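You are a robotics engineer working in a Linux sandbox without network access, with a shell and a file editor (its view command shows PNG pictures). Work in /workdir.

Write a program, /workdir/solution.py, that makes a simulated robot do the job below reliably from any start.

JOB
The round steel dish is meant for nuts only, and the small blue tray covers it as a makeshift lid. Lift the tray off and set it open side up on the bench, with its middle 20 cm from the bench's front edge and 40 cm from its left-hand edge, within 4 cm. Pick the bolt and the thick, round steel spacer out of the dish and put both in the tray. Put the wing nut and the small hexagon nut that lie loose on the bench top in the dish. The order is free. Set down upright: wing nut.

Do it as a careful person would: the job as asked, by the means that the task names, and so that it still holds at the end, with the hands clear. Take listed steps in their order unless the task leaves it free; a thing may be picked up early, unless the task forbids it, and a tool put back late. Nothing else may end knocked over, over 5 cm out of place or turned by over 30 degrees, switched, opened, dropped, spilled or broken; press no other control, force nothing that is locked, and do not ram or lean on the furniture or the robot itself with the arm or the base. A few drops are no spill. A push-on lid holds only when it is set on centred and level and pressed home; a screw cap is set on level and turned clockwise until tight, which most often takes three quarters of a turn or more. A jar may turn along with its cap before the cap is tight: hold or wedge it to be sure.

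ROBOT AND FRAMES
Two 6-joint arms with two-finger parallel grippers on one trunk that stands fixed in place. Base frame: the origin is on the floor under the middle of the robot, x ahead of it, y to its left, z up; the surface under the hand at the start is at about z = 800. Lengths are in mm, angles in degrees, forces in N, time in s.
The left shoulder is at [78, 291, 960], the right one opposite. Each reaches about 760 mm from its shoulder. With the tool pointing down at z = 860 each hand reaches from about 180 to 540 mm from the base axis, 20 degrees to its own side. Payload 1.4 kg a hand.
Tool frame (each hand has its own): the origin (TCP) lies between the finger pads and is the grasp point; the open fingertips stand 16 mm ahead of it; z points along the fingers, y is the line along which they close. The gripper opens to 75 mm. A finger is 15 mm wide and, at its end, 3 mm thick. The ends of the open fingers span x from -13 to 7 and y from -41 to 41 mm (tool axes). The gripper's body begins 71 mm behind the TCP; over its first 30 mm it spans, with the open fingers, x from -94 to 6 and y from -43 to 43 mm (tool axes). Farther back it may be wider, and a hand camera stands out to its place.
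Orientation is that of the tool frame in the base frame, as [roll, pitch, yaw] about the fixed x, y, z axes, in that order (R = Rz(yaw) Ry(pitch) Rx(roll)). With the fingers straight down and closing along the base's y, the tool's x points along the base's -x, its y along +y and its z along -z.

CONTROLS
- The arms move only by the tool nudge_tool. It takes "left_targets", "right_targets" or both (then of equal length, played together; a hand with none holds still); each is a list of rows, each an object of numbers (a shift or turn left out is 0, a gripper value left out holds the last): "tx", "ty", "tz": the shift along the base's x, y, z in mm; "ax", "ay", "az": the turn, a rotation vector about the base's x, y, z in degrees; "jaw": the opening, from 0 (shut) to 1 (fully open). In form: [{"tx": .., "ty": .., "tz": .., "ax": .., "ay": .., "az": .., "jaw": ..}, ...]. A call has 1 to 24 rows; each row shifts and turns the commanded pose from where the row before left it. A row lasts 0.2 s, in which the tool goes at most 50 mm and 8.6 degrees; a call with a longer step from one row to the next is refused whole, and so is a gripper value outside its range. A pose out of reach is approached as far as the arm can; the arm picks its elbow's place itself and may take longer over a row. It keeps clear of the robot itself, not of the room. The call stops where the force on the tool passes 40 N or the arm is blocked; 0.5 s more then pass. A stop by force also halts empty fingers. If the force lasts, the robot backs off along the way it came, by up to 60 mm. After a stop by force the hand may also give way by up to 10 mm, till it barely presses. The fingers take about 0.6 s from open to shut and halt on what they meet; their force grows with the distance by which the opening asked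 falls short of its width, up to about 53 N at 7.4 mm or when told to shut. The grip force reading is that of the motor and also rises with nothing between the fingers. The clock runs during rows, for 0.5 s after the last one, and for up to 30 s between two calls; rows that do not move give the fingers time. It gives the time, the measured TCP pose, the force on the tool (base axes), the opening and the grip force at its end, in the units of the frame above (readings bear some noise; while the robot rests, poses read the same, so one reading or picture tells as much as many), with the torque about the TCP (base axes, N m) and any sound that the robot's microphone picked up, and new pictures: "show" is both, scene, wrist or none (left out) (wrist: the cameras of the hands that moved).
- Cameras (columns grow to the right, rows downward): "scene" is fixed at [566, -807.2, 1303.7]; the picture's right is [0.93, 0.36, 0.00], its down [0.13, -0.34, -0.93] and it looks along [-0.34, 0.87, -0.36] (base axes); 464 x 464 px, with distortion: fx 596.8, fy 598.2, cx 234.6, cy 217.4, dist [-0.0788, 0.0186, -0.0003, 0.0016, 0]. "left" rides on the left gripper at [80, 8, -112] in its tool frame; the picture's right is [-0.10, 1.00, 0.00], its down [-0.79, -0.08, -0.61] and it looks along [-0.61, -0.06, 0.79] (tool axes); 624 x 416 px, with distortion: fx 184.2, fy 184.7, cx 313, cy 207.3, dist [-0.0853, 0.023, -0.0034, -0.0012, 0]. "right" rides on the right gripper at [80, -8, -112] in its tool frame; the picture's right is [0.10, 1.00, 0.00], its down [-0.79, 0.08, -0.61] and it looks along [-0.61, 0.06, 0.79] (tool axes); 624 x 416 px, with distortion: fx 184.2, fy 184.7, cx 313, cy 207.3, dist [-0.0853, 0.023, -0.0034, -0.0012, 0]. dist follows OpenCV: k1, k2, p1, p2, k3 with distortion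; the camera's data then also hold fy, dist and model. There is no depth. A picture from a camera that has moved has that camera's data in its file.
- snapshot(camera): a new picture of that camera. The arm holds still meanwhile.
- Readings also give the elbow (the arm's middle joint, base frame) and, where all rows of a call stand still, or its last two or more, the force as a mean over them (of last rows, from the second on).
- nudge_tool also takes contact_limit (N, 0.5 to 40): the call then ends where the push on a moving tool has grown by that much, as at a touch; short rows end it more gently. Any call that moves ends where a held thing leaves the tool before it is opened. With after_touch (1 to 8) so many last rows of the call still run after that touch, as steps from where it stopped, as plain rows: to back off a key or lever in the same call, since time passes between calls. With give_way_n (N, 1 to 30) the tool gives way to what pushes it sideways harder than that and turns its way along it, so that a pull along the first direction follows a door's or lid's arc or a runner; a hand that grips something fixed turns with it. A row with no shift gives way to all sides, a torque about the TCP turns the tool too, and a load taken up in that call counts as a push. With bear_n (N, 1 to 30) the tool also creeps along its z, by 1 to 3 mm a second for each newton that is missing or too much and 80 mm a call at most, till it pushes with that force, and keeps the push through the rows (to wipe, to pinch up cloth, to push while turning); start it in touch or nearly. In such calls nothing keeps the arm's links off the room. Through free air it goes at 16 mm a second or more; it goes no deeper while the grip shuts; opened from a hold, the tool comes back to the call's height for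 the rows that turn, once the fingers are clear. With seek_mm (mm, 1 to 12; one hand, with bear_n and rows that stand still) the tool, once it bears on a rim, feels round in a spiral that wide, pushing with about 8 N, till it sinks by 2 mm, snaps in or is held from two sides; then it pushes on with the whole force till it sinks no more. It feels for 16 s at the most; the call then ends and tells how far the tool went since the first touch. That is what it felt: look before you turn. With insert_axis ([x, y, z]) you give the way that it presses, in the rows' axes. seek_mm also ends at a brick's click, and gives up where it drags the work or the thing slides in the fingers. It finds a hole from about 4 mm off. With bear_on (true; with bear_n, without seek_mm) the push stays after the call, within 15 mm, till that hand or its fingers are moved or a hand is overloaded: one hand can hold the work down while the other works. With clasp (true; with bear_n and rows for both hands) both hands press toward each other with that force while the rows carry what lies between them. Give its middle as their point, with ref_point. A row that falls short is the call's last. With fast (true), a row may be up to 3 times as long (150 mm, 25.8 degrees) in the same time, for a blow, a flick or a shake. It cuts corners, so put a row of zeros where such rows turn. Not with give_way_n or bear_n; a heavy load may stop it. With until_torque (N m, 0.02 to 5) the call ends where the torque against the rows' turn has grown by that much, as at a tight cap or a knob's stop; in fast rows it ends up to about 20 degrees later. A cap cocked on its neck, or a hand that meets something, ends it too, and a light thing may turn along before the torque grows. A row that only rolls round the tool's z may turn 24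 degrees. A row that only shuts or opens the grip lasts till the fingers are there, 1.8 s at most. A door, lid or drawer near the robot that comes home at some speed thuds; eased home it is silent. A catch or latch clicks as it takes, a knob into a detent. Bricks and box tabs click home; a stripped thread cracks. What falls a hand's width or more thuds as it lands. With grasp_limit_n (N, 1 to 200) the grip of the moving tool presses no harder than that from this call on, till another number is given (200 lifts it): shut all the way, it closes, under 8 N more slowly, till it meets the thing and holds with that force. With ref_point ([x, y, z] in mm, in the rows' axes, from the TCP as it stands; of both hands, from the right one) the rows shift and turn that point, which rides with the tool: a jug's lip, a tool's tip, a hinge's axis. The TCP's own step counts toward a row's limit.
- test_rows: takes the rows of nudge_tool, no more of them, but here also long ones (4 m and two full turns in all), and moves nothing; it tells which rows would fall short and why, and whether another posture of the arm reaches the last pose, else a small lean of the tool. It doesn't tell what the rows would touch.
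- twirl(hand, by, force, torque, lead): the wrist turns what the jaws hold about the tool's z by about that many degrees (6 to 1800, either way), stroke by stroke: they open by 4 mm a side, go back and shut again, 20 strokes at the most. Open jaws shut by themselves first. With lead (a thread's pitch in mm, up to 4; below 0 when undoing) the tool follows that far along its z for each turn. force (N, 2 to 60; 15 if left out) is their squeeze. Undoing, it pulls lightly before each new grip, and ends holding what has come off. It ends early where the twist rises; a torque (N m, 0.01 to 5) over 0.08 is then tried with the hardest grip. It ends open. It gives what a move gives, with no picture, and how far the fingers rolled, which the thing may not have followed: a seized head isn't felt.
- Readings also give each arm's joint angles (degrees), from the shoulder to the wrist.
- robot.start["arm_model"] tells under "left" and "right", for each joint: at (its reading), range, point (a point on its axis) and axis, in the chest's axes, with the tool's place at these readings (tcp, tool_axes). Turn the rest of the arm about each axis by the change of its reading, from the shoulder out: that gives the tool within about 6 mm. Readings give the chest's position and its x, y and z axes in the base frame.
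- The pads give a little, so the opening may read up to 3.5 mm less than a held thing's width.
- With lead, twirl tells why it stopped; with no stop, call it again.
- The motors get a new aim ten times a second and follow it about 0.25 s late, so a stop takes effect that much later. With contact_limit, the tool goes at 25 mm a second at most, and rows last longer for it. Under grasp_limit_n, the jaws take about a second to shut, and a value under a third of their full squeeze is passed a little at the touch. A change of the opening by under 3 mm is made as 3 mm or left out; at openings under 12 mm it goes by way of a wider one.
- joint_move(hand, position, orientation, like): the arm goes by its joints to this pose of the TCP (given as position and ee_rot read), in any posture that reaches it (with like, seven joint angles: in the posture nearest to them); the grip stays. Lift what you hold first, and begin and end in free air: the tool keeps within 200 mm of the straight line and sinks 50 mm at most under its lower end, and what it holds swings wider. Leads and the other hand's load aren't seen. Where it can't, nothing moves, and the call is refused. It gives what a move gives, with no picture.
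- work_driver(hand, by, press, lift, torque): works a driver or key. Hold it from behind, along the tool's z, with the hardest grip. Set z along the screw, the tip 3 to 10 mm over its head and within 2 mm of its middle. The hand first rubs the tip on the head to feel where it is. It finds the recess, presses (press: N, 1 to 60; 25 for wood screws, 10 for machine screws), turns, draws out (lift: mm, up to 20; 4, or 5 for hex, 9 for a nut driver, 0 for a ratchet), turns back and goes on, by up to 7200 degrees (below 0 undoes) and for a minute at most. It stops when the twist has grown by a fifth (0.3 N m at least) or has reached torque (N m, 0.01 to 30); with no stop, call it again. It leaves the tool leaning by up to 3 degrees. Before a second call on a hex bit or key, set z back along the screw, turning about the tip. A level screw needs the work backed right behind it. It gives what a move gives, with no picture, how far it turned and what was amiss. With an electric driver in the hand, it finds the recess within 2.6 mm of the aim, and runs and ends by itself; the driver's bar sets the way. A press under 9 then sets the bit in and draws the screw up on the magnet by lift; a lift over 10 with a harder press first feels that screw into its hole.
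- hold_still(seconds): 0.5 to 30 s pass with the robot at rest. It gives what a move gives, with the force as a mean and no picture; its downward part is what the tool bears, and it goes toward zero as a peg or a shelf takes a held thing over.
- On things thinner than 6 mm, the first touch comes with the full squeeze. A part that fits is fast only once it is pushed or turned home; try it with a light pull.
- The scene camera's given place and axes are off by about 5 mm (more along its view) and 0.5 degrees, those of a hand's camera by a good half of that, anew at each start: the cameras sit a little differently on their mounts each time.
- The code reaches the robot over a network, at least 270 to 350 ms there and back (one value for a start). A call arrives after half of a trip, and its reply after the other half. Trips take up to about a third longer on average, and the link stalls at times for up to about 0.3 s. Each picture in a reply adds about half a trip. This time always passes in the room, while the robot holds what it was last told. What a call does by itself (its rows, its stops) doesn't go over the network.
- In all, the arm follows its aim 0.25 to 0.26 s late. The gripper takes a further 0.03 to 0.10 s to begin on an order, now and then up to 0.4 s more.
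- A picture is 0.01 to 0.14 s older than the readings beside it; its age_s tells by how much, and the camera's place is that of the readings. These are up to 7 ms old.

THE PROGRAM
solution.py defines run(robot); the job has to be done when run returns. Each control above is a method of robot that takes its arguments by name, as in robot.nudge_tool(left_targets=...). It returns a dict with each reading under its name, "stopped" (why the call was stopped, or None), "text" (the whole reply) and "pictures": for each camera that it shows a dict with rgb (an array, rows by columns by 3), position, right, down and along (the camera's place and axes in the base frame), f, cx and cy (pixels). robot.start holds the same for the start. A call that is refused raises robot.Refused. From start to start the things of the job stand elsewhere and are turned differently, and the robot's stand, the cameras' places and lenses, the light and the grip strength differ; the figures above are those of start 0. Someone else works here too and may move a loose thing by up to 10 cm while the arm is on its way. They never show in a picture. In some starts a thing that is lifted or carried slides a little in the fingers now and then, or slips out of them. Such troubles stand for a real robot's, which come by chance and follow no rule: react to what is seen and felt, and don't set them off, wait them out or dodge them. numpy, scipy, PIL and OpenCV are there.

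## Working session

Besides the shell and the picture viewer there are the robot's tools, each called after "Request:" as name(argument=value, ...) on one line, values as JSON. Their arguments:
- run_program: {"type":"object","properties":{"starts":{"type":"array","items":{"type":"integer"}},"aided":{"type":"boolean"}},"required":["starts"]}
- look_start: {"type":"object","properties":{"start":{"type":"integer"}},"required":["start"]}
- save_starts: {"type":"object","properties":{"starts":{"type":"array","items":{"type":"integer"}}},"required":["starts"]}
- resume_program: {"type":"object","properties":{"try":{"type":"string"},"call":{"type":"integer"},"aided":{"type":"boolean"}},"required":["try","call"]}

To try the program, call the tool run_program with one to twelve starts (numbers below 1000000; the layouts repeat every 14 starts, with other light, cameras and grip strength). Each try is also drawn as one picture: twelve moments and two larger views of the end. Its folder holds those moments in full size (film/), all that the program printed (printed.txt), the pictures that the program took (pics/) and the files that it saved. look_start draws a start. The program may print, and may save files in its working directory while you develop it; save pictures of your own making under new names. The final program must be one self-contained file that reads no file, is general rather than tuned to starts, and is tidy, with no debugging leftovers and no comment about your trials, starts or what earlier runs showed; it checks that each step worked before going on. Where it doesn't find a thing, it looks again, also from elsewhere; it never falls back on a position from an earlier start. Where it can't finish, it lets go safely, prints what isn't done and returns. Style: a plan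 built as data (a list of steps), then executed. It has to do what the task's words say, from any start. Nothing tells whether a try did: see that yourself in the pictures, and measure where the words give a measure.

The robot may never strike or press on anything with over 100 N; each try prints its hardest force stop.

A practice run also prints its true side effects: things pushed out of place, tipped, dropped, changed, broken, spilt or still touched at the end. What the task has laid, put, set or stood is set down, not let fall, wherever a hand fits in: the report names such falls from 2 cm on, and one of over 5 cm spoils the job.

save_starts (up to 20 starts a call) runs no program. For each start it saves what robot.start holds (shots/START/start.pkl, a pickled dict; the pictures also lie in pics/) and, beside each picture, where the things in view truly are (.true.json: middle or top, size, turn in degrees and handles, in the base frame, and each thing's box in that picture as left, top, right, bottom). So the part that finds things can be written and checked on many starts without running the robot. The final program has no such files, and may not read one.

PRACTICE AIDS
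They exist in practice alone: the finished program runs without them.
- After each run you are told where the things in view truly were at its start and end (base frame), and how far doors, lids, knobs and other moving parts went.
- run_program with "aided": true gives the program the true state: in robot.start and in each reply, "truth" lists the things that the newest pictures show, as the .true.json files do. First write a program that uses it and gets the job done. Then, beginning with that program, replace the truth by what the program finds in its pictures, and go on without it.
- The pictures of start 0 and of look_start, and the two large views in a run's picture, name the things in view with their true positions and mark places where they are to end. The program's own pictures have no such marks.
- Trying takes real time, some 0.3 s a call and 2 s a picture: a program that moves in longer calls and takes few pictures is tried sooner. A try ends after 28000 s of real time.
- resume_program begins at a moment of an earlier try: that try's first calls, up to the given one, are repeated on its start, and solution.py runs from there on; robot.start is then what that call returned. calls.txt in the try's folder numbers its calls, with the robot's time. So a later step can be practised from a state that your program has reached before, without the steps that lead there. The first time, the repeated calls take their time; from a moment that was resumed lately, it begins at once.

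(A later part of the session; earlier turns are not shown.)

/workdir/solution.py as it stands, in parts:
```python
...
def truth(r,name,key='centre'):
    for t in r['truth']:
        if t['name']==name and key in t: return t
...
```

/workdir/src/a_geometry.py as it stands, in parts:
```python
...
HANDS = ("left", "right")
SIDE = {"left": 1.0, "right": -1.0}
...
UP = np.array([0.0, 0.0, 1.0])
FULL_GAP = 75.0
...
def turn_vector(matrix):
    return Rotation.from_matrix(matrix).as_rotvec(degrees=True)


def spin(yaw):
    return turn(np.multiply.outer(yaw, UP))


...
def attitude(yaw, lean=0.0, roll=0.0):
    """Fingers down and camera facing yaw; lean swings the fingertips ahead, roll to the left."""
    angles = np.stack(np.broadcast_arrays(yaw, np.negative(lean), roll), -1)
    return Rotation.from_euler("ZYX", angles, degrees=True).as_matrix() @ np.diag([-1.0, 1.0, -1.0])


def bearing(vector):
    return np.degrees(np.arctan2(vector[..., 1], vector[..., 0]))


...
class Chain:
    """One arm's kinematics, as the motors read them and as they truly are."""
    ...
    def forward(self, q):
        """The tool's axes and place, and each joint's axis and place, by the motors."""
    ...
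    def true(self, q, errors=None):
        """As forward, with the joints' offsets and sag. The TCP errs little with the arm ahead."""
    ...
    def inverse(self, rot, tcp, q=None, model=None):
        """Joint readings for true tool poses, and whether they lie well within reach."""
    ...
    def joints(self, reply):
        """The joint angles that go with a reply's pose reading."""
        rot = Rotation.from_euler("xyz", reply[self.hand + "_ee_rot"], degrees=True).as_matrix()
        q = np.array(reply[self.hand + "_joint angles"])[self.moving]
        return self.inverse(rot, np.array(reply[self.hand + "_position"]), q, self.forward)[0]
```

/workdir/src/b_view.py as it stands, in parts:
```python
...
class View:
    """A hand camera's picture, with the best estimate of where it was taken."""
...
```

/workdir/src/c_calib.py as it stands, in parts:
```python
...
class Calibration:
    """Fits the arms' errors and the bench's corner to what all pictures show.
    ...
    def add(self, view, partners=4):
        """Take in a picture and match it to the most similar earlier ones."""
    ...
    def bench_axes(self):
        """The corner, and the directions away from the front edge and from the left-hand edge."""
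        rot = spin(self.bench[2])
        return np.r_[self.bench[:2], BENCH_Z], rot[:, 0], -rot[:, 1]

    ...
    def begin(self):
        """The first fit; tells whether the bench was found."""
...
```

```bash
cd /workdir; cat src/c_calib.py; cat dev/rec_head.py; cat dev/t_cal.py
```

```text
# ---------------------------------------------------------------- calibration


def fit_mount(chain, views):
    """Find how the camera sits on the hand from the outline of the open fingers."""
    view = views[0]
    image = np.percentile([v.grey for v in views], 80, axis=0).astype(np.float32)
    z = np.arange(15.0, -45, -1.0)
    front, thickness = (np.interp(-z, -FINGER[:, 0], FINGER[:, k]) for k in (1, 2))
    curves = []
    for side in (-1, 1):
        back = np.c_[np.full_like(z, FINGER_BACK), side * (FULL_GAP / 2 + thickness), z]
        tip = grid(np.arange(4.0, -5, -1), [side * FULL_GAP / 2], [TIP])
        slant = np.c_[front, np.full_like(z, side * FULL_GAP / 2), z][z > -22]
        curves += [(back, side), (tip, -side), (slant, -side)]
    points = np.concatenate([curve for curve, _ in curves])
    normals = []
    for curve, side in curves:
        normal = unit(np.gradient(view.tool_pixels(curve), axis=0))[:, ::-1] * [1, -1]
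        normals.append(normal * np.sign(normal[:, :1]) * side)
    normals = np.concatenate(normals)
    shifts = grid(steps(6, 1.0), steps(6, 1.0), steps(6, 2.0))
    pixels = view.tool_pixels(points, shifts[:, None])
    contrast = (sample(image, pixels + 1.5 * normals) - sample(image, pixels - 1.5 * normals)).mean(1)
    fit = np.r_[shifts[contrast.argmax()], 0.0]
    for reach in (3, 2):
        found, strength = steepest(-image, view.tool_pixels(points, fit[:3]), normals, reach)
        good = strength > 0.3 * np.percentile(strength, 80)

        def misses(x):
            off = ((view.tool_pixels(points, x[:3]) - found) * normals).sum(1) + x[3]
            return np.r_[off[good], x[:3] / 3, x[3]]

        fit = least_squares(misses, fit, loss="cauchy", f_scale=0.5).x
    chain.mount_shift = fit[:3]
    for view in views:
        view.free = view.unhidden(margin=2.5)


class Calibration:
    """Fits the arms' errors and the bench's corner to what all pictures show.

    Features seen in two pictures must lie on rays that meet, and the bench's front and
    left-hand edges must be level straight lines at the bench's height.
    """

    SLACK = np.array([0.12, 0.12, 0.12, 0.45, 0.45, 0.45])  # play in the joints: degrees, mm
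    SLAB = 30.0  # about the bench top's thickness

    def __init__(self, chains):
        self.chains, self.views = chains, []
        self.features, self.links = [], []
        self.bench = None  # the corner's x and y, and the bench's turn
        self.edges = {}
        self.sift = cv2.SIFT_create(1200, contrastThreshold=0.015)

    def add(self, view, partners=4):
        """Take in a picture and match it to the most similar earlier ones."""
        self.place_views([view])
        points, marks = self.sift.detectAndCompute(cv2.cvtColor(view.rgb, cv2.COLOR_RGB2GRAY), view.free.astype(np.uint8))
        if len(points) < 12:
            rays = marks = None
        else:
            rays = view.rays(np.array([point.pt for point in points]) - 0.25)
            marks = np.sqrt(marks / marks.sum(1, keepdims=True))
        apart = [np.linalg.norm(view.place - other.place) + 4 * np.linalg.norm(turn_vector(view.rot @ other.rot.T))
                 for other in self.views]
        for i in np.argsort(apart)[:partners]:
            other_rays, other_marks = self.features[i]
            if marks is None or other_marks is None:
                continue
            pairs = [(best.queryIdx, best.trainIdx) for best, second in cv2.BFMatcher().knnMatch(other_marks, marks, k=2)
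                     if best.distance < 0.75 * second.distance]
            if len(pairs) < 12:
                continue
            a, b = other_rays[[k for k, _ in pairs]], rays[[k for _, k in pairs]]
            _, agree = cv2.findEssentialMat(a[:, :2] / a[:, 2:], b[:, :2] / b[:, 2:], np.eye(3),
                                            cv2.USAC_MAGSAC, 0.999, 1 / view.focal[0])
            if agree is not None and agree.sum() >= 10:
                self.links.append((i, len(self.views), a[agree[:, 0] > 0], b[agree[:, 0] > 0]))
        self.views.append(view)
        self.features.append((rays, marks))

    @staticmethod
    def cameras(chain, views, errors):
        """The cameras' axes and places by the arm's model."""
        tool, tcp = chain.true(np.array([view.q for view in views]), errors)[:2]
        mount = tool @ turn(errors[Chain.MOUNT])
        offsets = np.array([view.mount_place for view in views]) + chain.mount_shift
        return mount @ np.array([view.mount_rot for view in views]), tcp + apply(mount, offsets)

    def place_views(self, views):
        for chain in self.chains:
            own = [view for view in views if view.chain is chain]
            if own:
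                for view, rot, place in zip(own, *self.cameras(chain, own, chain.errors)):
                    view.rot, view.place = turn(view.slack[:3]) @ rot, place + view.slack[3:]

    def bench_axes(self):
        """The corner, and the directions away from the front edge and from the left-hand edge."""
        rot = spin(self.bench[2])
        return np.r_[self.bench[:2], BENCH_Z], rot[:, 0], -rot[:, 1]

    def bench_coordinates(self, points):
        """Distances from the front edge and from the left-hand edge."""
        corner, back, right = self.bench_axes()
        return np.stack([(points - corner) @ back, (points - corner) @ right], -1)

    def find_bench(self):
        """The bright top's front left corner in an overhead mosaic of the pictures."""
        xs, ys = np.arange(80.0, 760, 4), np.arange(-420.0, 560, 4)
        layers = overhead(self.views, [v.grey / np.percentile(v.grey, 90) for v in self.views], xs, ys, BENCH_Z)
        mosaic = middle_layer(layers).astype(np.float32)

        def rise(points, inward):
            inside, outside = (sample(mosaic, ((points + k * 10 * inward)[..., 1::-1] - [ys[0], xs[0]]) / 4) for k in (1, -1))
            return np.nan_to_num(inside - outside).clip(-0.1, 0.4).mean(-1)

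        corners = grid(np.arange(120.0, 460, 3), np.arange(60.0, 500, 3), [BENCH_Z])[:, None]
        along, best = np.arange(12.0, 300, 12)[:, None], -np.inf
        for yaw in steps(12, 1.5):
            back, right = spin(yaw)[:, 0], -spin(yaw)[:, 1]
            score = rise(corners + 1.5 * along * right, back) + rise(corners + along * back, right)
            if score.max() > best:
                best, self.bench = score.max(), np.r_[corners[score.argmax(), 0, :2], yaw]
        return best > 0.3

    def trace_edges(self, index, reach):
        """Rays to the bench's two edges in one picture. An edge seen from outside is less sure."""
        view, (corner, back, right) = self.views[index], self.bench_axes()
        self.edges[index] = []
        for front, tangent, outward, length in ((True, right, -back, 650), (False, back, -right, 400)):
            points = corner + np.arange(10.0, length, 10)[:, None] * tangent
            outside = (view.place - corner) @ outward > -5
            pixels, normals = view.across(points, outward, tangent)
            face = np.abs(((view.pixels(points - self.SLAB * UP) - pixels) * normals).sum(1)) * outside
            found, strength = steepest(view.grey, pixels + normals * face[:, None] / 2, normals, reach + face.mean() / 2)
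            good = view.sees(pixels + reach * normals) & view.sees(pixels - reach * normals) & (strength > 12)
            if good.sum() >= 5:
                self.edges[index].append((front, outside * self.SLAB / 2, view.rays(found[good]), 0.7 + 2 * face[good]))

    def equations(self):
        """Blocks of misses, in their standard deviations, with the columns they bear on."""
        for i, j, rays_i, rays_j in self.links:
            first, second = self.views[i], self.views[j]
            base = second.place - first.place
            way, length = unit(base), np.linalg.norm(base)
            if length < 8:
                continue
            a, b = rays_i @ first.rot.T, rays_j @ second.rot.T
            way_a, way_b, both = np.cross(way, a), np.cross(way, b), np.cross(a, b)
            by_shift = (both - np.outer(both @ way, way)) / length
            slopes = np.c_[np.radians(np.cross(way_b, a)), -by_shift, np.radians(np.cross(b, way_a)), by_shift]
            sigma = 0.35 / first.focal[0] * np.sqrt((way_a ** 2 + way_b ** 2).sum(1) + 1e-3)
            yield np.r_[3 + 6 * i:9 + 6 * i, 3 + 6 * j:9 + 6 * j], both @ way / sigma, slopes / sigma[:, None]
        for i, edges in self.edges.items():
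            view, (corner, back, right) = self.views[i], self.bench_axes()
            for front, depth, rays, sigma in edges:
                tangent, arm, b = right if front else back, corner - depth * UP - view.place, rays @ view.rot.T
                normal = np.cross(arm, tangent)
                slopes = np.c_[np.cross(tangent, b)[:, :2], np.radians(b @ np.cross(arm, np.cross(UP, tangent))),
                               np.radians(np.cross(b, normal)), -np.cross(tangent, b)]
                sigma = sigma / view.focal[0] * np.linalg.norm(normal)
                yield np.r_[0:3, 3 + 6 * i:9 + 6 * i], b @ normal / sigma, slopes / sigma[:, None]

    def solve(self, tolerances=(4, 2, 2)):
        """Robust Gauss-Newton steps on the bench, each picture's slack and the arms' errors."""
        size, count = 3 + 6 * len(self.views), len(Chain.SPREAD)
        effect = np.zeros((size, count * len(self.chains)))
        for c, chain in enumerate(self.chains):
            own = [i for i, view in enumerate(self.views) if view.chain is chain]
            views, rows = [self.views[i] for i in own], (3 + 6 * np.array(own)[:, None] + np.arange(6)).ravel()
            rot, place = self.cameras(chain, views, chain.errors)
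            for k, change in enumerate(np.eye(count) * 0.01):
                new_rot, new_place = self.cameras(chain, views, chain.errors + change)
                effect[rows, c * count + k] = np.c_[turn_vector(new_rot @ rot.swapaxes(1, 2)), new_place - place].ravel() / 0.01
        effect = np.c_[np.eye(size), effect]
        spread = np.r_[100, 100, 3, np.tile(self.SLACK, len(self.views)), np.tile(Chain.SPREAD, len(self.chains))]
        for tolerance in tolerances:
            normal, gradient = np.zeros((size, size)), np.zeros(size)
            for columns, misses, slopes in self.equations():
                weighted = slopes.T / (1 + (misses / tolerance) ** 2) * min(1.0, 80 / len(misses))
                normal[np.ix_(columns, columns)] += weighted @ slopes
                gradient[columns] += weighted @ misses
            drift = np.r_[0, 0, 0, np.ravel([view.slack for view in self.views]),
                          np.ravel([chain.errors - Chain.EXPECTED for chain in self.chains])]
            step = -np.linalg.solve(effect.T @ normal @ effect + np.diag(spread ** -2.0),
                                    effect.T @ gradient + drift / spread ** 2)
            if self.bench is not None:
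                self.bench = self.bench + step[:3]
            for view, change in zip(self.views, step[3:size].reshape(-1, 6)):
                view.slack = view.slack + change
            for chain, change in zip(self.chains, step[size:].reshape(-1, count)):
                chain.errors = chain.errors + change
            self.place_views(self.views)

    def begin(self):
        """The first fit; tells whether the bench was found."""
        for chain in self.chains:
            fit_mount(chain, [view for view in self.views if view.chain is chain and view.gap > FULL_GAP - 1])
        self.place_views(self.views)
        self.bench, self.edges = None, {}
        self.solve((30, 20, 10, 5, 3, 2))
        if not self.find_bench():
            return False
        for reach, tolerances in ((10, (20, 10, 5, 3)), (4, (4, 2, 2)), (2.5, (2, 2, 2))):
            for index in range(len(self.views)):
                self.trace_edges(index, reach)
            self.solve(tolerances)
        return True

    def update(self, view):
        self.add(view)
        self.trace_edges(len(self.views) - 1, 3)
        self.solve()


import numpy as np, pickle, time
from scipy.spatial.transform import Rotation as Rot
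LOG=[]
DOWN=Rot.from_euler('xyz',[180,0,180],degrees=True)
def ori(yaw=0,pitch=0,roll=0):
    return Rot.from_euler('z',yaw,degrees=True)*Rot.from_euler('y',pitch,degrees=True)*Rot.from_euler('x',roll,degrees=True)*DOWN
class Rig:
    def __init__(s,robot):
        s.r=robot; s.last=robot.start; s.cmd={}
        for h in('left','right'): s.sync(h)
        LOG.append(('start',{},robot.start))
    def sync(s,h):
        s.cmd[h]=(np.array(s.last[h+'_position']),Rot.from_euler('xyz',s.last[h+'_ee_rot'],degrees=True))
    def call(s,name,**kw):
        r=getattr(s.r,name)(**kw); LOG.append((name,dict(kw,cmd={h:(p.copy(),R.as_matrix()) for h,(p,R) in s.cmd.items()}),r))
        if 'left_position' in r: s.last=r
        return r
    def go(s,show=None,step=40,still=2,jaw=None,extra={},**tg):
        n=1
        D={}
        for h,(p,R) in tg.items():
            p0,R0=s.cmd[h]; d=np.array(p,float)-p0; w=(R*R0.inv()).as_rotvec(degrees=True); D[h]=(d,w)
            n=max(n,int(np.ceil(np.linalg.norm(d)/step)),int(np.ceil(np.linalg.norm(w)/8)))
            s.cmd[h]=(np.array(p,float),R)
        n=min(n,24-still)
        kw={}
        for h,(d,w) in D.items():
            row=dict(zip(['tx','ty','tz','ax','ay','az'],map(float,np.r_[d,w]/n)))
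            if jaw is not None: row['jaw']=jaw
            kw[h+'_targets']=[row]*n+[{'tx':0.0}]*still
        if show: kw['show']=show
        r=s.call('nudge_tool',**kw,**extra)
        for h in tg:
            p,R=s.cmd[h]
            e=np.array(r[h+'_position'])-p;w=(Rot.from_euler('xyz',r[h+'_ee_rot'],degrees=True)*R.inv()).as_rotvec(degrees=True)
            print(h[0],np.round(p).astype(int),'err',np.round(e,1),'rot',np.round(w,1),'F',r[h+'_contact_force'],'gap',r[h+'_finger_gap'],r[h+'_gripper_force'],'q',r[h+'_joint angles'],r['stopped'],'t',r['time_s'])
            ex=[k for k in r if k not in s.r.start and 'mean force' not in k and 'joints allow' not in k]
            if ex: print('   EXTRA',{k:r[k] for k in ex})
            if np.linalg.norm(e)>18 or np.linalg.norm(w)>3.5 or r['stopped']: s.sync(h); print('   sync')
        return r
def save():
    pickle.dump(LOG,open('log.pkl','wb'))
def truth(r,name,key='centre'):
    for t in r['truth']:
        if t['name']==name and key in t: return t
import sys,pickle,time
src=''.join(open('src/'+f).read() for f in('a_geometry.py','b_view.py','c_calib.py'));exec(compile(src,'lib','exec'))
np.set_printoptions(linewidth=200,suppress=True,precision=2)
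sel=eval(sys.argv[1])
for run in('003_start2','003_start7','003_start0'):
    L=pickle.load(open(f'runs/{run}/log.pkl','rb'));st=L[0][2]
    t0=time.process_time()
    ch=[Chain(st,h) for h in HANDS];cal=Calibration(ch)
    for k in sel:
        for c in ch: cal.add(View(L[k][2],c),partners=12)
    t1=time.process_time();ok=cal.begin();t2=time.process_time()
    top=[t for t in st['truth'] if t['name']=='workbench top'][0]['top'];C=np.array([top[0]-260,top[1]+300,800.])
    print(run,ok,'bench',cal.bench-np.r_[C[:2],0],'t %.1f %.1f'%(t1-t0,t2-t1),'cross',sum(len(a) for i,j,a,b in cal.links if cal.views[i].chain is not cal.views[j].chain),'all',sum(len(a) for i,j,a,b in cal.links))
    corner,back,right=cal.bench_axes();G=np.c_[back,-right,UP]
    for c in ch:
        x,P=pickle.load(open(f'runs/{run}/cal_{c.hand}.pkl','rb'))
        V=[View(r,c) for _,_,r in L if c.hand in r['pictures']];cal.place_views(V)
        d=np.array([np.r_[turn_vector(G.T@v.rot@R.T),G.T@(v.place-corner)+C-t] for v,(R,t) in zip(V,P)])
        print('  ',c.hand,c.errors,'mount',c.mount_shift,x[12:15],'\n      diff mean',d.mean(0),'sd',d.std(0))
```

View /workdir/start0/pics/000_scene.png

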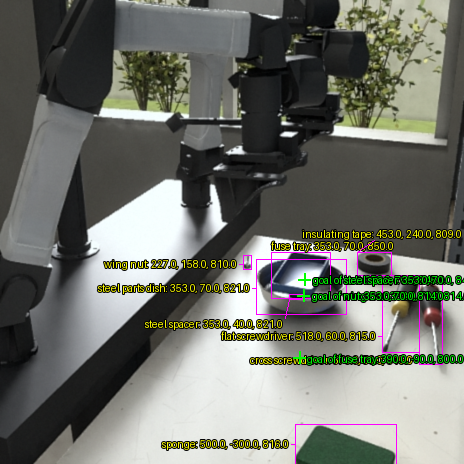

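```bash
cd /workdir; cat solution.py | tail -40; ls runs/003_start0 runs/003_start0/pics | head -70; python3 -c "
import pickle
L=pickle.load(open('runs/003_start0/log.pkl','rb'))
for t in L[0][2]['truth']: print(t)
print(L[3][2].keys()); print(L[3][2]['text']); print(L[0][2]['arm_model'])
"
```

```text
        n=1
        D={}
        for h,(p,R) in tg.items():
            p0,R0=s.cmd[h]; d=np.array(p,float)-p0; w=(R*R0.inv()).as_rotvec(degrees=True); D[h]=(d,w)
            n=max(n,int(np.ceil(np.linalg.norm(d)/step)),int(np.ceil(np.linalg.norm(w)/8)))
            s.cmd[h]=(np.array(p,float),R)
        n=min(n,24-still)
        kw={}
        for h,(d,w) in D.items():
            row=dict(zip(['tx','ty','tz','ax','ay','az'],map(float,np.r_[d,w]/n)))
            if jaw is not None: row['jaw']=jaw
            kw[h+'_targets']=[row]*n+[{'tx':0.0}]*still
        if show: kw['show']=show
        r=s.call('nudge_tool',**kw,**extra)
        for h in tg:
            p,R=s.cmd[h]
            e=np.array(r[h+'_position'])-p;w=(Rot.from_euler('xyz',r[h+'_ee_rot'],degrees=True)*R.inv()).as_rotvec(degrees=True)
            print(h[0],np.round(p).astype(int),'err',np.round(e,1),'rot',np.round(w,1),'F',r[h+'_contact_force'],'gap',r[h+'_finger_gap'],r[h+'_gripper_force'],'q',r[h+'_joint angles'],r['stopped'],'t',r['time_s'])
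            ex=[k for k in r if k not in s.r.start and 'mean force' not in k and 'joints allow' not in k]
            if ex: print('   EXTRA',{k:r[k] for k in ex})
            if np.linalg.norm(e)>18 or np.linalg.norm(w)>3.5 or r['stopped']: s.sync(h); print('   sync')
        return r
def save():
    pickle.dump(LOG,open('log.pkl','wb'))
def truth(r,name,key='centre'):
    for t in r['truth']:
        if t['name']==name and key in t: return t
def run(robot):
    g=Rig(robot)
    try:
        def P(sg,r,az,z,yaw=0,pitch=0,roll=0):
            a=np.radians(az*sg)
            return ([60+r*np.cos(a),300*sg+r*np.sin(a),z],ori((az+yaw)*sg,pitch,roll*sg))
        g.go(left=P(1,280,-20,990,20),right=P(-1,280,-20,990,20),show='wrist')
        seq=[(320,-20,990,20),(320,-30,970,30),(260,-30,970,30),(260,-15,970,15),(320,-20,940,20),(380,-25,930,25),(380,-25,930,0),(380,-25,930,-40),(380,-25,930,-70),(380,-25,930,0),(380,-25,930,60),(380,-25,930,0),
          (380,-25,930,0,-15),(450,-20,930,0,-15),(500,-20,930,0,-25),(420,-20,930,0,-15,12),(420,-20,930,0,-15,-12),(420,-20,930,0,-15),(330,-20,930,0,0),(260,-25,930,25,0),(260,-25,910,25,10),(280,-20,990,20)]
        for s in seq:
            g.go(left=P(1,*s),right=P(-1,*s),show='wrist')
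    finally:
        save()
runs/003_start0:
cal_left.pkl
cal_right.pkl
calls.txt
film
film.png
log.pkl
obs.pkl
pics
poses.pkl
printed.txt
solution.py

runs/003_start0/pics:
000_left.json
000_left.png
000_right.json
000_right.png
000_scene.json
000_scene.png
001_left.json
001_left.png
001_right.json
001_right.png
002_left.json
002_left.png
002_right.json
002_right.png
003_left.json
003_left.png
003_right.json
003_right.png
005_left.json
005_left.png
005_right.json
005_right.png
006_left.json
006_left.png
006_right.json
006_right.png
007_left.json
007_left.png
007_right.json
007_right.png
009_left.json
009_left.png
009_right.json
009_right.png
010_left.json
010_left.png
010_right.json
010_right.png
011_left.json
011_left.png
011_right.json
011_right.png
013_left.json
013_left.png
013_right.json
013_right.png
014_left.json
014_left.png
014_right.json
014_right.png
016_left.json
016_left.png
016_right.json
016_right.png
017_left.json
017_left.png
{'name': 'fuse tray', 'centre': [353.0, 70.0, 850.0], 'size': [130.0, 70.0, 16.0], 'yaw': -90.0, 'tilt': 0, 'foot_top_z': [842.0, 858.0]}
{'name': 'workbench top', 'top': [450.0, 10.0, 800.0], 'size': [540.0, 440.0], 'yaw': -90.0}
{'name': 'fuse tray', 'top': [353.0, 70.0, 845.0], 'size': [120.0, 60.0], 'yaw': -90.0}
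{'name': 'steel spacer', 'centre': [353.0, 40.0, 821.0], 'size': [22.0, 21.0, 15.0], 'yaw': -90.0, 'tilt': 0, 'foot_top_z': [814.0, 829.0]}
{'name': 'wing nut', 'centre': [227.0, 158.0, 810.0], 'size': [38.0, 12.0, 19.0], 'yaw': 104.0, 'tilt': 0, 'foot_top_z': [800.0, 819.0]}
{'name': 'nut dish', 'top': [353.0, 70.0, 814.0], 'size': [94.0, 94.0], 'yaw': -90.0}
{'name': 'nut', 'centre': [403.0, 175.0, 804.0], 'size': [19.0, 16.0, 8.0], 'yaw': 29.0, 'tilt': 0, 'foot_top_z': [800.0, 808.0]}
{'name': 'steel parts dish', 'centre': [353.0, 70.0, 821.0], 'size': [150.0, 146.0, 42.0], 'yaw': -90.0, 'tilt': 0, 'foot_top_z': [800.0, 842.0]}
{'name': 'insulating tape', 'centre': [453.0, 240.0, 809.0], 'size': [62.0, 62.0, 19.0], 'yaw': -90.0, 'tilt': 0, 'foot_top_z': [800.0, 819.0]}
{'name': 'flat screwdriver', 'centre': [518.0, 60.0, 815.0], 'size': [214.0, 34.0, 31.0], 'yaw': -94.0, 'tilt': 0, 'foot_top_z': [800.0, 831.0], 'handles': [[522.0, 120.0, 815.0]]}
{'name': 'cross screwdriver', 'centre': [573.0, 50.0, 815.0], 'size': [204.0, 34.0, 31.0], 'yaw': -82.0, 'tilt': 0, 'foot_top_z': [800.0, 831.0], 'handles': [[565.0, 106.0, 815.0]]}
{'name': 'sponge', 'centre': [500.0, -300.0, 816.0], 'corners': [[549.0, -278.0, 803.0], [461.0, -263.0, 803.0], [451.0, -322.0, 817.0], [539.0, -337.0, 829.0]], 'top_z': 832.0}
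dict_keys(['stopped', 'text', 'time_s', 'left_position', 'left_ee_rot', 'left_contact_force', 'left_mean force', 'left_moment', 'left_finger_gap', 'left_gripper_force', 'left_joint angles', 'left_elbow', 'right_position', 'right_ee_rot', 'right_contact_force', 'right_mean force', 'right_moment', 'right_finger_gap', 'right_gripper_force', 'right_joint angles', 'right_elbow', "left joints allow a turn about the tool's z of", "right joints allow a turn about the tool's z of", 'chest position', 'chest axes', 'truth', 'pictures'])
time_s: 6.2
left_position: [338.5, 141.2, 969.7]
left_ee_rot: [-180.0, -0.2, 179.7]
left_contact_force: [2.8, -1.1, 1.5]
left_mean force: [2.59, -0.78, 1.68]
left_moment: [0.05, 0.0, -0.05]
left_finger_gap: 75.0
left_gripper_force: 0.0
left_joint angles: [26.2, 19.6, 0.0, 84.0, 76.7, 89.9, 25.9]
left_elbow: [156.9, 252.0, 1208.9]
right_position: [336.7, -141.2, 969.6]
right_ee_rot: [-179.9, 0.0, -179.8]
right_contact_force: [2.8, 0.8, 0.9]
right_mean force: [3.22, 1.26, 1.26]
right_moment: [-0.05, 0.04, 0.07]
right_finger_gap: 75.0
right_gripper_force: 0.1
right_joint angles: [26.4, 19.0, 0.0, 84.7, 76.4, 90.1, 26.2]
right_elbow: [155.1, -253.0, 1209.9]
left joints allow a turn about the tool's z of: [150.0, -90.0]
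right joints allow a turn about the tool's z of: [90.0, -150.0]
chest position: [0.0, 0.2, 960.0]
chest axes: [[1.0, 0.0, 0.0], [0.0, 1.0, 0.0], [0.0, 0.0, 1.0]]
{'left': {'at': [26.17, 7.96, 0.0, 85.39, 86.5, 90.27, 25.99], 'range': [[-148.0, 173.0], [-88.0, 118.0], [0.0, 0.0], [2.0, 175.0], [-88.0, 88.0], [2.0, 178.0], [-118.0, 118.0]], 'point': [[60.0, 300.0, -40.9], [77.9, 291.2, 0.0], [77.9, 291.2, 0.0], [110.7, 275.0, 261.5], [333.4, 165.6, 307.0], [369.0, 148.1, 233.1], [333.7, 165.7, 197.7]], 'axis': [[0.0, 0.0, -1.0], [0.4411, 0.8975, 0.0], [0.0, 0.0, 0.0], [0.4411, 0.8975, 0.0], [0.4411, 0.8975, 0.0], [0.8975, -0.4411, 0.0027], [-0.0045, -0.0031, 1.0]], 'slides': [False, False, False, False, False, False, False], 'tcp': [290.3, 166.2, 66.5], 'tool_axes': [[-1.0, 0.0032, -0.0045], [0.0032, 1.0, 0.0031], [0.0045, 0.0031, -1.0]]}, 'right': {'at': [46.72, 22.82, 0.0, 72.9, 84.11, 89.67, 46.52], 'range': [[-148.0, 173.0], [-88.0, 118.0], [0.0, 0.0], [2.0, 175.0], [-88.0, 88.0], [2.0, 178.0], [-118.0, 118.0]], 'point': [[60.0, -300.0, -40.9], [73.7, -285.4, 0.0], [73.7, -285.4, 0.0], [143.9, -210.9, 243.3], [315.1, -29.0, 278.6], [342.4, -0.1, 204.7], [315.2, -28.7, 169.3]], 'axis': [[0.0, 0.0, 1.0], [-0.728, 0.6856, 0.0], [0.0, 0.0, 0.0], [-0.728, 0.6856, 0.0], [-0.728, 0.6856, 0.0], [-0.6856, -0.728, -0.0029], [-0.0022, 0.0061, -1.0]], 'slides': [False, False, False, False, False, False, False], 'tcp': [270.9, -28.0, 38.4], 'tool_axes': [[-1.0, -0.0035, 0.0022], [-0.0035, 1.0, 0.0061], [-0.0022, 0.0061, -1.0]]}}
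```

```bash
cd /workdir; cat > dev/lag2.py <<'E'
import sys,pickle
src=''.join(open('src/'+f).read() for f in('a_geometry.py',));exec(compile(src,'lib','exec'))
np.set_printoptions(linewidth=200,suppress=True,precision=2)
for run in('003_start2','003_start7','003_start0'):
    L=pickle.load(open(f'runs/{run}/log.pkl','rb'));st=L[0][2]
    for h in HANDS:
        c=Chain(st,h);Q=[c.joints(st)];A=[]
        for n,kw,r in L[1:]:
            q=c.joints(r);p,R=kw['cmd'][h];a=c.inverse(R,p,q,c.forward)[0];Q.append(q);A.append(a)
        Q=np.array(Q);A=np.array(A);E=A-Q[1:];D=np.diff(Q,axis=0)
        print(run,h)
        if run=='003_start7' and h=='left':
            for e,d in zip(E,D):print('   ',e,d)
        for s in(1,-1):
            print('  ',s,np.array([np.median(E[D[:,j]*s>1,j]) for j in range(6)]),np.array([np.subtract(*np.percentile(E[D[:,j]*s>1,j],[80,20])) for j in range(6)]))
E
python3 dev/lag2.py
```

```text
003_start2 left
   1 [0.1  0.65 0.28 0.26 0.38 0.28] [0.18 0.16 0.4  0.31 0.34 0.22]
   -1 [-0.25 -0.66 -0.35 -0.27 -0.33 -0.4 ] [0.16 0.41 0.18 0.28 0.07 0.11]
003_start2 right
   1 [0.19 0.58 0.34 0.33 0.21 0.31] [0.15 0.28 0.38 0.25 0.15 0.17]
   -1 [-0.18 -0.66 -0.54 -0.11 -0.28 -0.36] [0.22 0.4  0.47 0.33 0.08 0.28]
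003_start7 left
    [ 0.02 -0.85  0.61 -0.24  0.15 -0.18] [-12.13  -1.03   3.65  -1.94   0.42 -11.73]
    [ 0.08  0.43 -0.6   0.41  0.13  0.08] [  0.23   7.89 -10.51   1.89   0.02   0.03]
    [ 0.01 -0.38  0.39 -0.24  0.22  0.31] [ 8.94 -0.07  4.76 -4.21 -0.09  8.64]
    [-0.05 -0.48  0.5  -0.34  0.26 -0.05] [ -0.64 -13.17  16.14  -2.88  -0.04  -0.34]
    [-0.11  0.2  -0.46 -0.13  0.09 -0.21] [-12.88   0.14   0.05  -0.12   0.17 -12.78]
    [ 0.22  0.53 -0.55  0.09  0.19  0.42] [ 4.44 13.13 -9.79 -3.8  -0.1   4.14]
    [ 0.28  0.95 -0.9   0.48  0.22  0.48] [  4.79  13.57 -18.04   4.    -0.03   4.79]
    [ 0.15  0.66 -0.51  0.35 -0.01 -0.55] [  2.67   1.25  -1.93   0.7    0.23 -21.43]
    [ 0.27 -1.02  0.85 -0.39  0.09 -0.43] [  3.8   -0.7    2.4   -0.65  -0.1  -36.2 ]
    [ 0.28 -0.54  0.09 -0.09  0.04 -0.12] [  2.06  -4.72   7.26  -2.56   0.05 -28.24]
    [-0.21  0.74 -0.77  0.54  0.    0.39] [-5.5   5.34 -9.41  3.03  0.04 63.5 ]
    [-0.3  -0.82  0.41 -0.31 -0.03  0.4 ] [-5.33 -3.5   6.73 -2.01  0.03 54.56]
    [ 0.25  0.59 -0.38  0.08 -0.1  -0.45] [  4.87   3.64  -7.12   2.46   0.08 -53.73]
    [ 0.06 -0.66  0.65 -0.4  -0.08 -0.33] [  0.19 -13.81  20.59 -21.09  -0.01  -0.12]
    [-0.16  1.01 -1.21  0.8  -0.14 -0.15] [ -4.78  15.07 -23.19   7.13   0.06  -0.18]
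    [-0.13  0.26  0.05 -0.11 -0.1  -0.21] [-0.03  2.95 -3.25 -9.3  -0.04  0.05]
    [ 0.02 -0.39  0.09  0.4   0.48  0.33] [ 4.55 -8.24 13.22  6.14 12.6   4.13]
    [-0.21  0.14 -0.4   0.17 -0.41 -0.41] [ -9.17  -0.54   0.5    0.22 -25.46  -8.59]
    [ 0.15 -0.57 -0.08  0.25  0.59  0.34] [ 4.34 -0.2   0.36 -0.85 12.18  3.92]
    [-0.02 -0.77  0.31  0.06  0.2   0.08] [ 0.17 -5.8   9.11 11.69  0.39  0.26]
    [ 0.31 -0.4   0.2  -0.14  0.23  0.41] [  1.12 -16.23  20.38  -4.21  -0.04  21.12]
    [-0.22  0.64 -0.61  0.35 -0.42 -0.24] [-1.28  8.75 -3.91  3.86 -2.7  -1.43]
    [-0.49 -0.45 -0.45  0.23  0.21 -0.39] [ -2.06  -5.16 -13.29  10.07   2.72  -1.9 ]
   1 [0.24 0.64 0.4  0.4  0.48 0.4 ] [0.15 0.33 0.44 0.33 0.23 0.08]
   -1 [-0.21 -0.54 -0.58 -0.24 -0.41 -0.39] [0.14 0.36 0.36 0.22 0.   0.24]
003_start7 right
   1 [0.18 0.42 0.12 0.33 0.27 0.14] [0.14 0.27 0.5  0.47 0.2  0.2 ]
   -1 [-0.11 -0.6  -0.32 -0.19 -0.24 -0.31] [0.22 0.36 0.51 0.3  0.08 0.13]
003_start0 left
   1 [0.34 0.58 0.3  0.19 0.38 0.44] [0.14 0.31 0.29 0.26 0.18 0.19]
   -1 [-0.13 -0.65 -0.31 -0.23 -0.23 -0.3 ] [0.14 0.26 0.39 0.42 0.07 0.28]
003_start0 right
   1 [0.16 0.68 0.15 0.13 0.28 0.23] [0.12 0.52 0.51 0.33 0.14 0.24]
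   -1 [-0.27 -0.61 -0.42  0.07 -0.26 -0.28] [0.27 0.24 0.72 0.31 0.23 0.19]
```

```bash
cd /workdir; cat > src/d_motion.py <<'E'
# ---------------------------------------------------------------- motion


class Arm:
    """Moves one hand to true poses, leading its soft joints by as much as they trail."""

    LAG = np.array([0.2, 0.6, 0.35, 0.25, 0.3, 0.3])  # each joint's trail through friction
    ROW_KEYS = ("tx", "ty", "tz", "ax", "ay", "az")

    def __init__(self, robot, hand):
        self.robot, self.hand, self.chain = robot, hand, Chain(robot.start, hand)
        self.read(robot.start)
        self.aim = self.q

    def read(self, reply):
        self.reply, self.q, self.gap = reply, self.chain.joints(reply), reply[self.hand + "_finger_gap"]

    def pose(self):
        return self.chain.true(self.q)[:2]

    def call(self, rows, **options):
        self.read(self.robot.nudge_tool(**{self.hand + "_targets": rows}, **options))
        return self.reply["stopped"]

    def drive(self, aims, pace, gap=None, **options):
        """Take the command through these joint angles; tells why it was stopped, if it was."""
        shifts = []
        for aim in aims:
            for count in itertools.count(1):
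                rot, tcp = self.chain.forward(np.linspace(self.aim, aim, count + 1))[:2]
                shift, twist = np.diff(tcp, axis=0), turn_vector(rot[1:] @ rot[:-1].swapaxes(1, 2))
                if max(np.linalg.norm(shift, axis=1).max() / pace, np.linalg.norm(twist, axis=1).max() / min(8, 1 + pace / 5)) <= 1:
                    break
            shifts += np.c_[shift, twist].tolist()
            self.aim = aim
        jaw = {} if gap is None else {"jaw": gap / FULL_GAP}
        rows = [dict(zip(self.ROW_KEYS, shift), **jaw) for shift in shifts]
        for first in range(0, len(rows), 24):
            if self.call(rows[first:first + 24], **options):
                break
        if self.reply["stopped"] or np.abs(self.aim - self.q).max() > 3:
            self.aim = self.q
        return self.reply["stopped"]

    def go(self, path, pace=40, **options):
        """Pass through these joint readings."""
        ways = np.clip(np.diff([self.q] + list(path), axis=0) / 0.15, -1, 1)
        return self.drive(np.array(path) + ways * self.LAG, pace, **options)

    def settle(self, q, within=1.0):
        """Correct what is left of the way to these joint readings."""
        for _ in range(4):
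            if np.linalg.norm(self.chain.forward(q)[1] - self.chain.forward(self.q)[1]) < within:
                break
            miss, trail = q - self.q, self.aim - self.q
            way = np.clip(miss / 0.12, -1, 1)
            lead = np.where(trail * way > 0, np.maximum(np.abs(trail), 0.8 * self.LAG), self.LAG)
            self.drive([q + way * lead], 10)

    def grip(self, gap, **options):
        self.call([{"jaw": gap / FULL_GAP}], **options)

    def look(self):
        picture = self.robot.snapshot(camera=self.hand)["pictures"]
        return View({**self.reply, "pictures": picture}, self.chain)


E
cat > dev/recorder.py <<'E'


# ---- development recorder
import pickle, time, traceback
LOG = []
class Recorder:
    def __init__(s, robot):
        s._r = robot; s.start = robot.start; s.Refused = robot.Refused; s.truth = {}
        LOG.append(('start', {}, robot.start)); s._keep(robot.start)
    def _keep(s, r):
        for t in r.get('truth', []) or []:
            s.truth[(t['name'], 'centre' in t)] = t
    def __getattr__(s, name):
        f = getattr(s._r, name)
        def g(**kw):
            r = f(**kw); LOG.append((name, kw, r)); s._keep(r); return r
        return g
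def note(*a):
    LOG.append(('note', {}, a))
_run = run
def run(robot):
    np.set_printoptions(linewidth=200, suppress=True, precision=2)
    try:
        _run(Recorder(robot))
    except Exception:
        traceback.print_exc()
    finally:
        pickle.dump(LOG, open('log.pkl', 'wb'))
E
cat > dev/exp1.py <<'E'
SURVEY=[(280,-20,990,20,0),(260,-30,970,30,0),(380,-25,930,-70,0),(380,-25,930,60,0),(500,-20,930,0,25),(260,-25,930,25,0)]
def polar(arm,r,az,z,yaw,lean):
    s=SIDE[arm.hand];p=arm.chain.points[0]*[1,1,0]+spin(az*s)[:,0]*r+z*UP
    return arm.chain.inverse(attitude((az+yaw)*s,lean),p,None,arm.chain.forward)[0]
def err(arm,q):
    R,p=arm.chain.forward(q)[:2];R2,p2=arm.chain.forward(arm.q)[:2];return np.r_[p2-p,turn_vector(R2@R.T)]
def run(robot):
    arms={h:Arm(robot,h) for h in HANDS};cal=Calibration([a.chain for a in arms.values()])
    park={h:polar(a,270,25,990,0,0) for h,a in arms.items()}
    for a in arms.values():a.go([park[a.hand]])
    for a in arms.values():
        for s in SURVEY:
            q=polar(a,*s);a.go([q]);cal.add(a.look(),12)
        a.go([polar(a,*SURVEY[0]),park[a.hand]])
    print(cal.begin(),cal.bench,robot.truth[('workbench top',False)]['top'])
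    corner,back,right=cal.bench_axes()
    for h,a in arms.items():
        print(h,a.chain.errors,a.chain.mount_shift)
        P=corner+back*70+right*(80 if h=='left' else 400)
        yaw=bearing(P-a.chain.points[0])
        def Q(dz,dx=0,dy=0):
            q,ok=a.chain.inverse(attitude(yaw,10),P+[dx,dy,16+dz]);assert ok;return q
        a.go([Q(130)],gap=36)
        for t in((40,0,0),(40,5,0),(40,0,0),(40,0,4),(38,-3,-3),(20,0,0)):
            q=Q(*t);a.go([q],pace=15);e0=err(a,q);n=len(LOG);a.settle(q);print('  ',t,e0,'->',err(a,q),len(LOG)-n)
        for lim,pace in((4,3),(8,3),(6,1.5)):
            q=Q(-12);st=a.go([q],pace=pace,contact_limit=lim)
            R,p=a.pose();tips=p+np.array([[x,y,16] for x in(-6,6.5) for y in(-a.gap/2-2,a.gap/2+2)])@R.T
            print('  touch',lim,st,tips[:,2],p-P,a.reply[h+'_contact_force']);note('touch',a.reply['text'])
            q=Q(20);a.go([q],pace=15);e0=err(a,q);print('   up',e0,a.aim-a.q);a.settle(q)
        for dz in(8,4,2,0,-2,-4,-6,-8,-4,0,4):
            q=Q(dz);a.go([q],pace=5);print('   dz',dz,a.pose()[1]-P-16*UP,a.reply[h+'_contact_force'])
        a.go([Q(130),park[h]],gap=75)
E
cat > dev/build.sh <<'E'
#!/bin/bash
# usage: build.sh files...  (appends recorder)
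cd /workdir; cat "$@" dev/recorder.py > solution.py; python3 -m py_compile solution.py
E
chmod +x dev/build.sh; dev/build.sh src/a_geometry.py src/b_view.py src/c_calib.py src/d_motion.py dev/exp1.py
```

```text
(no output)
```

Request:
run_program(starts=[2], aided=true)

```text
start 2: the program ran to its end; ended at 164 s after 107 calls; force stops 0; side effects: wing nut1 tipped; picture: runs/004_start2/film.png
truly, at the start (base frame, mm): fuse tray middle [424.0, 20.0, 850.0], turned -90.0 degrees; workbench top top [500.0, -40.0, 800.0], turned -90.0 degrees; fuse tray top [424.0, 20.0, 845.0], turned -90.0 degrees; wing nut middle [316.0, 159.0, 810.0], turned 37.0 degrees; nut dish top [424.0, 20.0, 814.0], turned -90.0 degrees; nut middle [368.0, 199.0, 804.0], turned 146.0 degrees; steel parts dish middle [424.0, 20.0, 821.0], turned -90.0 degrees; insulating tape middle [524.0, 190.0, 809.0], turned -90.0 degrees; flat screwdriver middle [589.0, 10.0, 815.0], turned -94.0 degrees; sponge middle [550.0, -350.0, 816.0]; cross screwdriver middle [644.0, 0.0, 815.0], turned -82.0 degrees
truly, at the end (base frame, mm): fuse tray middle [424.0, 20.0, 850.0], turned -90.0 degrees; workbench top top [500.0, -40.0, 800.0], turned -90.0 degrees; fuse tray top [424.0, 20.0, 845.0], turned -90.0 degrees; steel spacer middle [424.0, -10.0, 821.0], turned -90.0 degrees; wing nut middle [306.0, 153.0, 811.0], turned 66.0 degrees; nut dish top [424.0, 20.0, 814.0], turned -90.0 degrees; nut middle [368.0, 199.0, 804.0], turned 146.0 degrees; sponge middle [550.0, -350.0, 816.0]; mains lead plug middle [583.0, -450.0, 825.0], turned -90.0 degrees; insulating tape middle [524.0, 190.0, 809.0], turned -90.0 degrees; bench socket knob middle [620.0, -525.0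, 832.0], turned to 45.0 degrees (shut -45.0, open 45.0); steel parts dish middle [424.0, 20.0, 821.0], turned -90.0 degrees; spare breaker middle [718.0, 540.0, 1065.0], turned -90.0 degrees
truly, parts that move: third spare breaker switch turns from 0 (shut) to 76 (open) degrees: -0 at the start, -0 to -0 on the way, -0 at the end; second spare breaker switch turns from 0 (shut) to 76 (open) degrees: -0 at the start, -0 to -0 on the way, -0 at the end; bench socket knob turns from -45 (shut) to 45 (open) degrees: 45 at the start, 45 to 45 on the way, 45 at the end; top left parts cabinet drawer slides from 0 (shut) to 125 (open) mm: 0 at the start, 0 to 0 on the way, 0 at the end; fan start button slides from 0 (shut) to 4 (open) mm: -0 at the start, -0 to -0 on the way, -0 at the end; fan stop button slides from 0 (shut) to 4 (open) mm: -0 at the start, -0 to -0 on the way, -0 at the end; heater dial turns from 0 (shut) to 270 (open) degrees: 0 at the start, 0 to 0 on the way, 0 at the end
3, 1.9, 10.5]
   dz -2 [-0.13 -0.7   5.48] [-1.5, 1.8, 10.6]
   dz -4 [ 0.21 -0.42  5.15] [-0.5, 0.2, 12.0]
   dz -6 [-0.16 -0.87  4.79] [-3.3, 1.6, 13.0]
   dz -8 [-0.35 -0.68  2.05] [-4.5, 3.0, 27.5]
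   dz -4 [-1.96 -0.37 -1.4 ] [-3.1, 3.7, 33.1]
   dz 0 [-0.71 -0.94  1.44] [-3.6, 3.9, 28.6]
   dz 4 [-0.01 -1.33  2.88] [-4.5, 4.4, 22.8]
right [-0.03 -0.01 -0.28 -3.22  1.15  0.23 -1.66 -0.88  1.55 -0.08  0.17  0.03  0.22  0.15  1.48] [ 5.23  0.42 -6.94]
   (40, 0, 0) [-0.15 -0.3  -2.18 -0.68  0.27 -0.45] -> [-0.35  0.5   0.32 -0.35  0.13 -0.03] 2
   (40, 5, 0) [-0.83  0.88 -2.61 -0.44  0.21 -0.13] -> [ 0.17 -0.92 -0.01 -0.38 -0.24  0.25] 2
   (40, 0, 0) [-0.85  0.3  -1.48 -0.19  0.24 -0.1 ] -> [ 0.05  0.3  -0.08 -0.19 -0.12 -0.13] 2
   (40, 0, 4) [-1.2  -0.06 -2.2  -0.42  0.66 -0.41] -> [ 0.2  -0.16  0.2  -0.16 -0.12 -0.13] 2
   (38, -3, -3) [-1.03  0.36 -1.35 -0.53  0.37 -0.23] -> [-0.03 -0.84  0.05 -0.01 -0.24 -0.02] 1
   (20, 0, 0) [-2.04  0.71 -2.29 -0.43  0.43 -0.32] -> [-0.04 -0.49 -0.19 -0.08  0.06  0.1 ] 2
  touch 4 stopped in row 7 (right hand): the force on the tool changed by as much as was asked; the commanded pose now lies on the row's line, as far along as the tool got [809.61 809.52 807.56 807.48] [-1.02 -0.25 24.37] [0.4, 0.5, -1.0]
   up [ 1.86  0.41  2.21  0.09 -0.19 -0.2 ] [-0.05 -0.5   0.13 -0.11 -0.33 -0.39]
  touch 8 stopped in row 11 (right hand): the force on the tool changed by as much as was asked; the commanded pose now lies on the row's line, as far along as the tool got [802.57 802.62 800.44 800.49] [ 0.58  0.41 17.34] [-3.2, -1.9, 0.1]
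   up [ 0.76  0.01  0.61 -0.11 -0.07 -0.02] [ 0.03 -0.64 -0.13  0.08  0.    0.04]
  touch 6 stopped in row 22 (right hand): the force on the tool changed by as much as was asked; the commanded pose now lies on the row's line, as far along as the tool got [802.83 802.75 800.66 800.57] [ 0.87 -0.2  17.5 ] [-1.7, -1.6, -0.5]
   up [-1.04  0.31  0.21 -0.04  0.56  0.13] [ 0.05 -0.86  0.02 -0.37 -0.01 -0.02]
   dz 8 [-1.2  -0.28  7.22] [-2.0, -0.9, 2.4]
   dz 4 [-0.7  -0.07  3.37] [-0.8, -0.1, 2.4]
   dz 2 [-0.31 -0.27  2.25] [1.1, 0.7, -0.8]
   dz 0 [-0.51 -0.06  1.08] [1.3, 1.1, 2.2]
   dz -2 [-0.3  -0.4   0.87] [0.4, 0.5, 5.5]
   dz -4 [-0.51  0.02  0.87] [1.6, -0.2, 7.1]
   dz -6 [-0.3  -0.4   0.77] [0.9, -0.2, 8.2]
   dz -8 [-0.41 -0.19  0.77] [-0.2, 0.3, 9.6]
   dz -4 [-0.3  -0.4   0.87] [1.0, -0.2, 8.2]
   dz 0 [-0.52  0.13  1.1 ] [2.6, 1.7, 0.0]
   dz 4 [-2.88 -1.88  2.26] [-0.5, -0.7, -2.1]
```

```bash
cd /workdir; head -30 runs/004_start2/printed.txt | cut -c1-260; python3 -c "
import pickle
L=pickle.load(open('runs/004_start2/log.pkl','rb'))
for n,k,r in L:
    if n=='snapshot': print(r.keys(), r['text']); print({k:v for k,v in r['pictures']['left'].items() if k!='rgb'}); break
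for n,k,r in L:
    if n=='note': print(r[1]); break
"
```

```text
True [241.68 260.98  -0.32] [500.0, -40.0, 800.0]
left [-0.21 -0.26  0.08  5.57 -0.34  1.41  1.66  0.88  1.33 -0.24 -0.   -0.05  0.14  0.21  1.75] [-3.69  1.46  1.06]
   (40, 0, 0) [-1.12 -0.98 -1.42 -0.11  0.12  0.11] -> [-0.22  0.02 -0.12  0.06  0.03  0.07] 3
   (40, 5, 0) [-0.82 -0.76 -1.32 -0.11  0.23 -0.19] -> [ 0.08 -0.76 -0.52 -0.16 -0.08  0.04] 2
   (40, 0, 0) [-1.72  0.22 -0.12 -0.02  0.29  0.41] -> [-0.32  0.12 -0.52 -0.03  0.07 -0.06] 2
   (40, 0, 4) [-0.08 -0.59  0.38 -0.14  0.01  0.13] -> [-0.08 -0.59  0.38 -0.14  0.01  0.13] 0
   (38, -3, -3) [-0.63  0.76 -0.51  0.09 -0.1  -0.03] -> [ 0.47 -0.85  0.09 -0.13 -0.1  -0.18] 3
   (20, 0, 0) [-0.9   0.51 -0.34  0.05  0.02  0.07] -> [ 0.5  -0.29 -0.24  0.01 -0.07  0.07] 2
  touch 4 stopped in row 9 (left hand): the force on the tool changed by as much as was asked; the commanded pose now lies on the row's line, as far along as the tool got [809.42 809.45 807.13 807.16] [ 1.73 -1.79 24.06] [1.5, -1.2, -0.4]
   up [ 0.1   0.41 -0.04  0.33  0.78  0.14] [-0.07 -1.27  0.49 -0.76 -0.12 -0.33]
  touch 8 stopped in row 9 (left hand): the force on the tool changed by as much as was asked; the commanded pose now lies on the row's line, as far along as the tool got [808.44 808.39 806.28 806.23] [ 1.5  -0.62 23.13] [1.1, -0.8, 0.0]
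   up [-1.2   1.21 -0.74  0.2   0.51 -0.16] [ 0.25 -0.81 -0.26 -0.17  0.34  0.51]
  touch 6 stopped in row 18 (left hand): the force on the tool changed by as much as was asked; the commanded pose now lies on the row's line, as far along as the tool got [808.2  808.09 806.06 805.95] [ 0.5  -0.34 22.88] [0.3, -0.2, -0.7]
   up [-0.   -0.19 -0.74  0.14 -0.02 -0.11] [ 0.01 -0.75 -0.37  0.38  0.16 -0.1 ]
   dz 8 [ 0.23 -0.18  6.68] [0.1, 0.8, 2.1]
   dz 4 [ 0.23 -0.37  6.08] [-0.5, -1.1, 6.3]
   dz 2 [ 0.23 -0.37  5.74] [-0.9, 0.5, 8.1]
   dz 0 [ 0.41 -0.    5.34] [-2.3, 1.9, 10.5]
   dz -2 [-0.13 -0.7   5.48] [-1.5, 1.8, 10.6]
   dz -4 [ 0.21 -0.42  5.15] [-0.5, 0.2, 12.0]
   dz -6 [-0.16 -0.87  4.79] [-3.3, 1.6, 13.0]
   dz -8 [-0.35 -0.68  2.05] [-4.5, 3.0, 27.5]
   dz -4 [-1.96 -0.37 -1.4 ] [-3.1, 3.7, 33.1]
   dz 0 [-0.71 -0.94  1.44] [-3.6, 3.9, 28.6]
   dz 4 [-0.01 -1.33  2.88] [-4.5, 4.4, 22.8]
right [-0.03 -0.01 -0.28 -3.22  1.15  0.23 -1.66 -0.88  1.55 -0.08  0.17  0.03  0.22  0.15  1.48] [ 5.23  0.42 -6.94]
   (40, 0, 0) [-0.15 -0.3  -2.18 -0.68  0.27 -0.45] -> [-0.35  0.5   0.32 -0.35  0.13 -0.03] 2
   (40, 5, 0) [-0.83  0.88 -2.61 -0.44  0.21 -0.13] -> [ 0.17 -0.92 -0.01 -0.38 -0.24  0.25] 2
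   (40, 0, 0) [-0.85  0.3  -1.48 -0.19  0.24 -0.1 ] -> [ 0.05  0.3  -0.08 -0.19 -0.12 -0.13] 2
   (40, 0, 4) [-1.2  -0.06 -2.2  -0.42  0.66 -0.41] -> [ 0.2  -0.16  0.2  -0.16 -0.12 -0.13] 2
dict_keys(['stopped', 'text', 'taken', 'truth', 'pictures']) taken
{'position': array([ 243.1,  208.5, 1101.6]), 'right': array([ 0.0948,  0.9955, -0.0049]), 'down': array([ 0.7908, -0.0724,  0.6079]), 'along': array([ 0.6047, -0.0615, -0.794 ]), 'f': 184.2, 'cx': 313.0, 'cy': 207.3, 'fy': 184.7, 'dist': array([-0.0853,  0.023 , -0.0034, -0.0012,  0.    ]), 'model': 'radial', 'age_s': 0.029}
time_s: 76.4
left_position: [310.8, 165.4, 830.2]
left_ee_rot: [179.5, 16.4, 152.9]
left_contact_force: [1.5, -1.2, -0.4]
left_moment: [-0.06, -0.04, -0.05]
left_finger_gap: 36.0
left_gripper_force: 0.0
left_joint angles: [28.6, 7.6, 0.0, 132.2, 23.8, 91.0, 1.4]
left_elbow: [108.1, 274.0, 1222.0]
right_position: [303.4, -415.0, 989.4]
right_ee_rot: [-179.7, 0.1, 154.9]
right_contact_force: [-0.6, -0.7, -0.7]
right_moment: [-0.02, -0.04, 0.01]
right_finger_gap: 75.0
right_gripper_force: 0.1
right_joint angles: [-25.1, 8.9, 0.0, 92.8, 78.2, 90.3, 0.0]
right_elbow: [115.0, -325.8, 1221.1]
left joints allow a turn about the tool's z of: [120.0, -120.0]
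chest position: [0.0, 0.1, 960.0]
chest axes: [[1.0, 0.0, 0.0], [0.0, 1.0, 0.0], [0.0, 0.0, 1.0]]
stopped in row 9 (left hand): the force on the tool changed by as much as was asked; the commanded pose now lies on the row's line, as far along as the tool got
```

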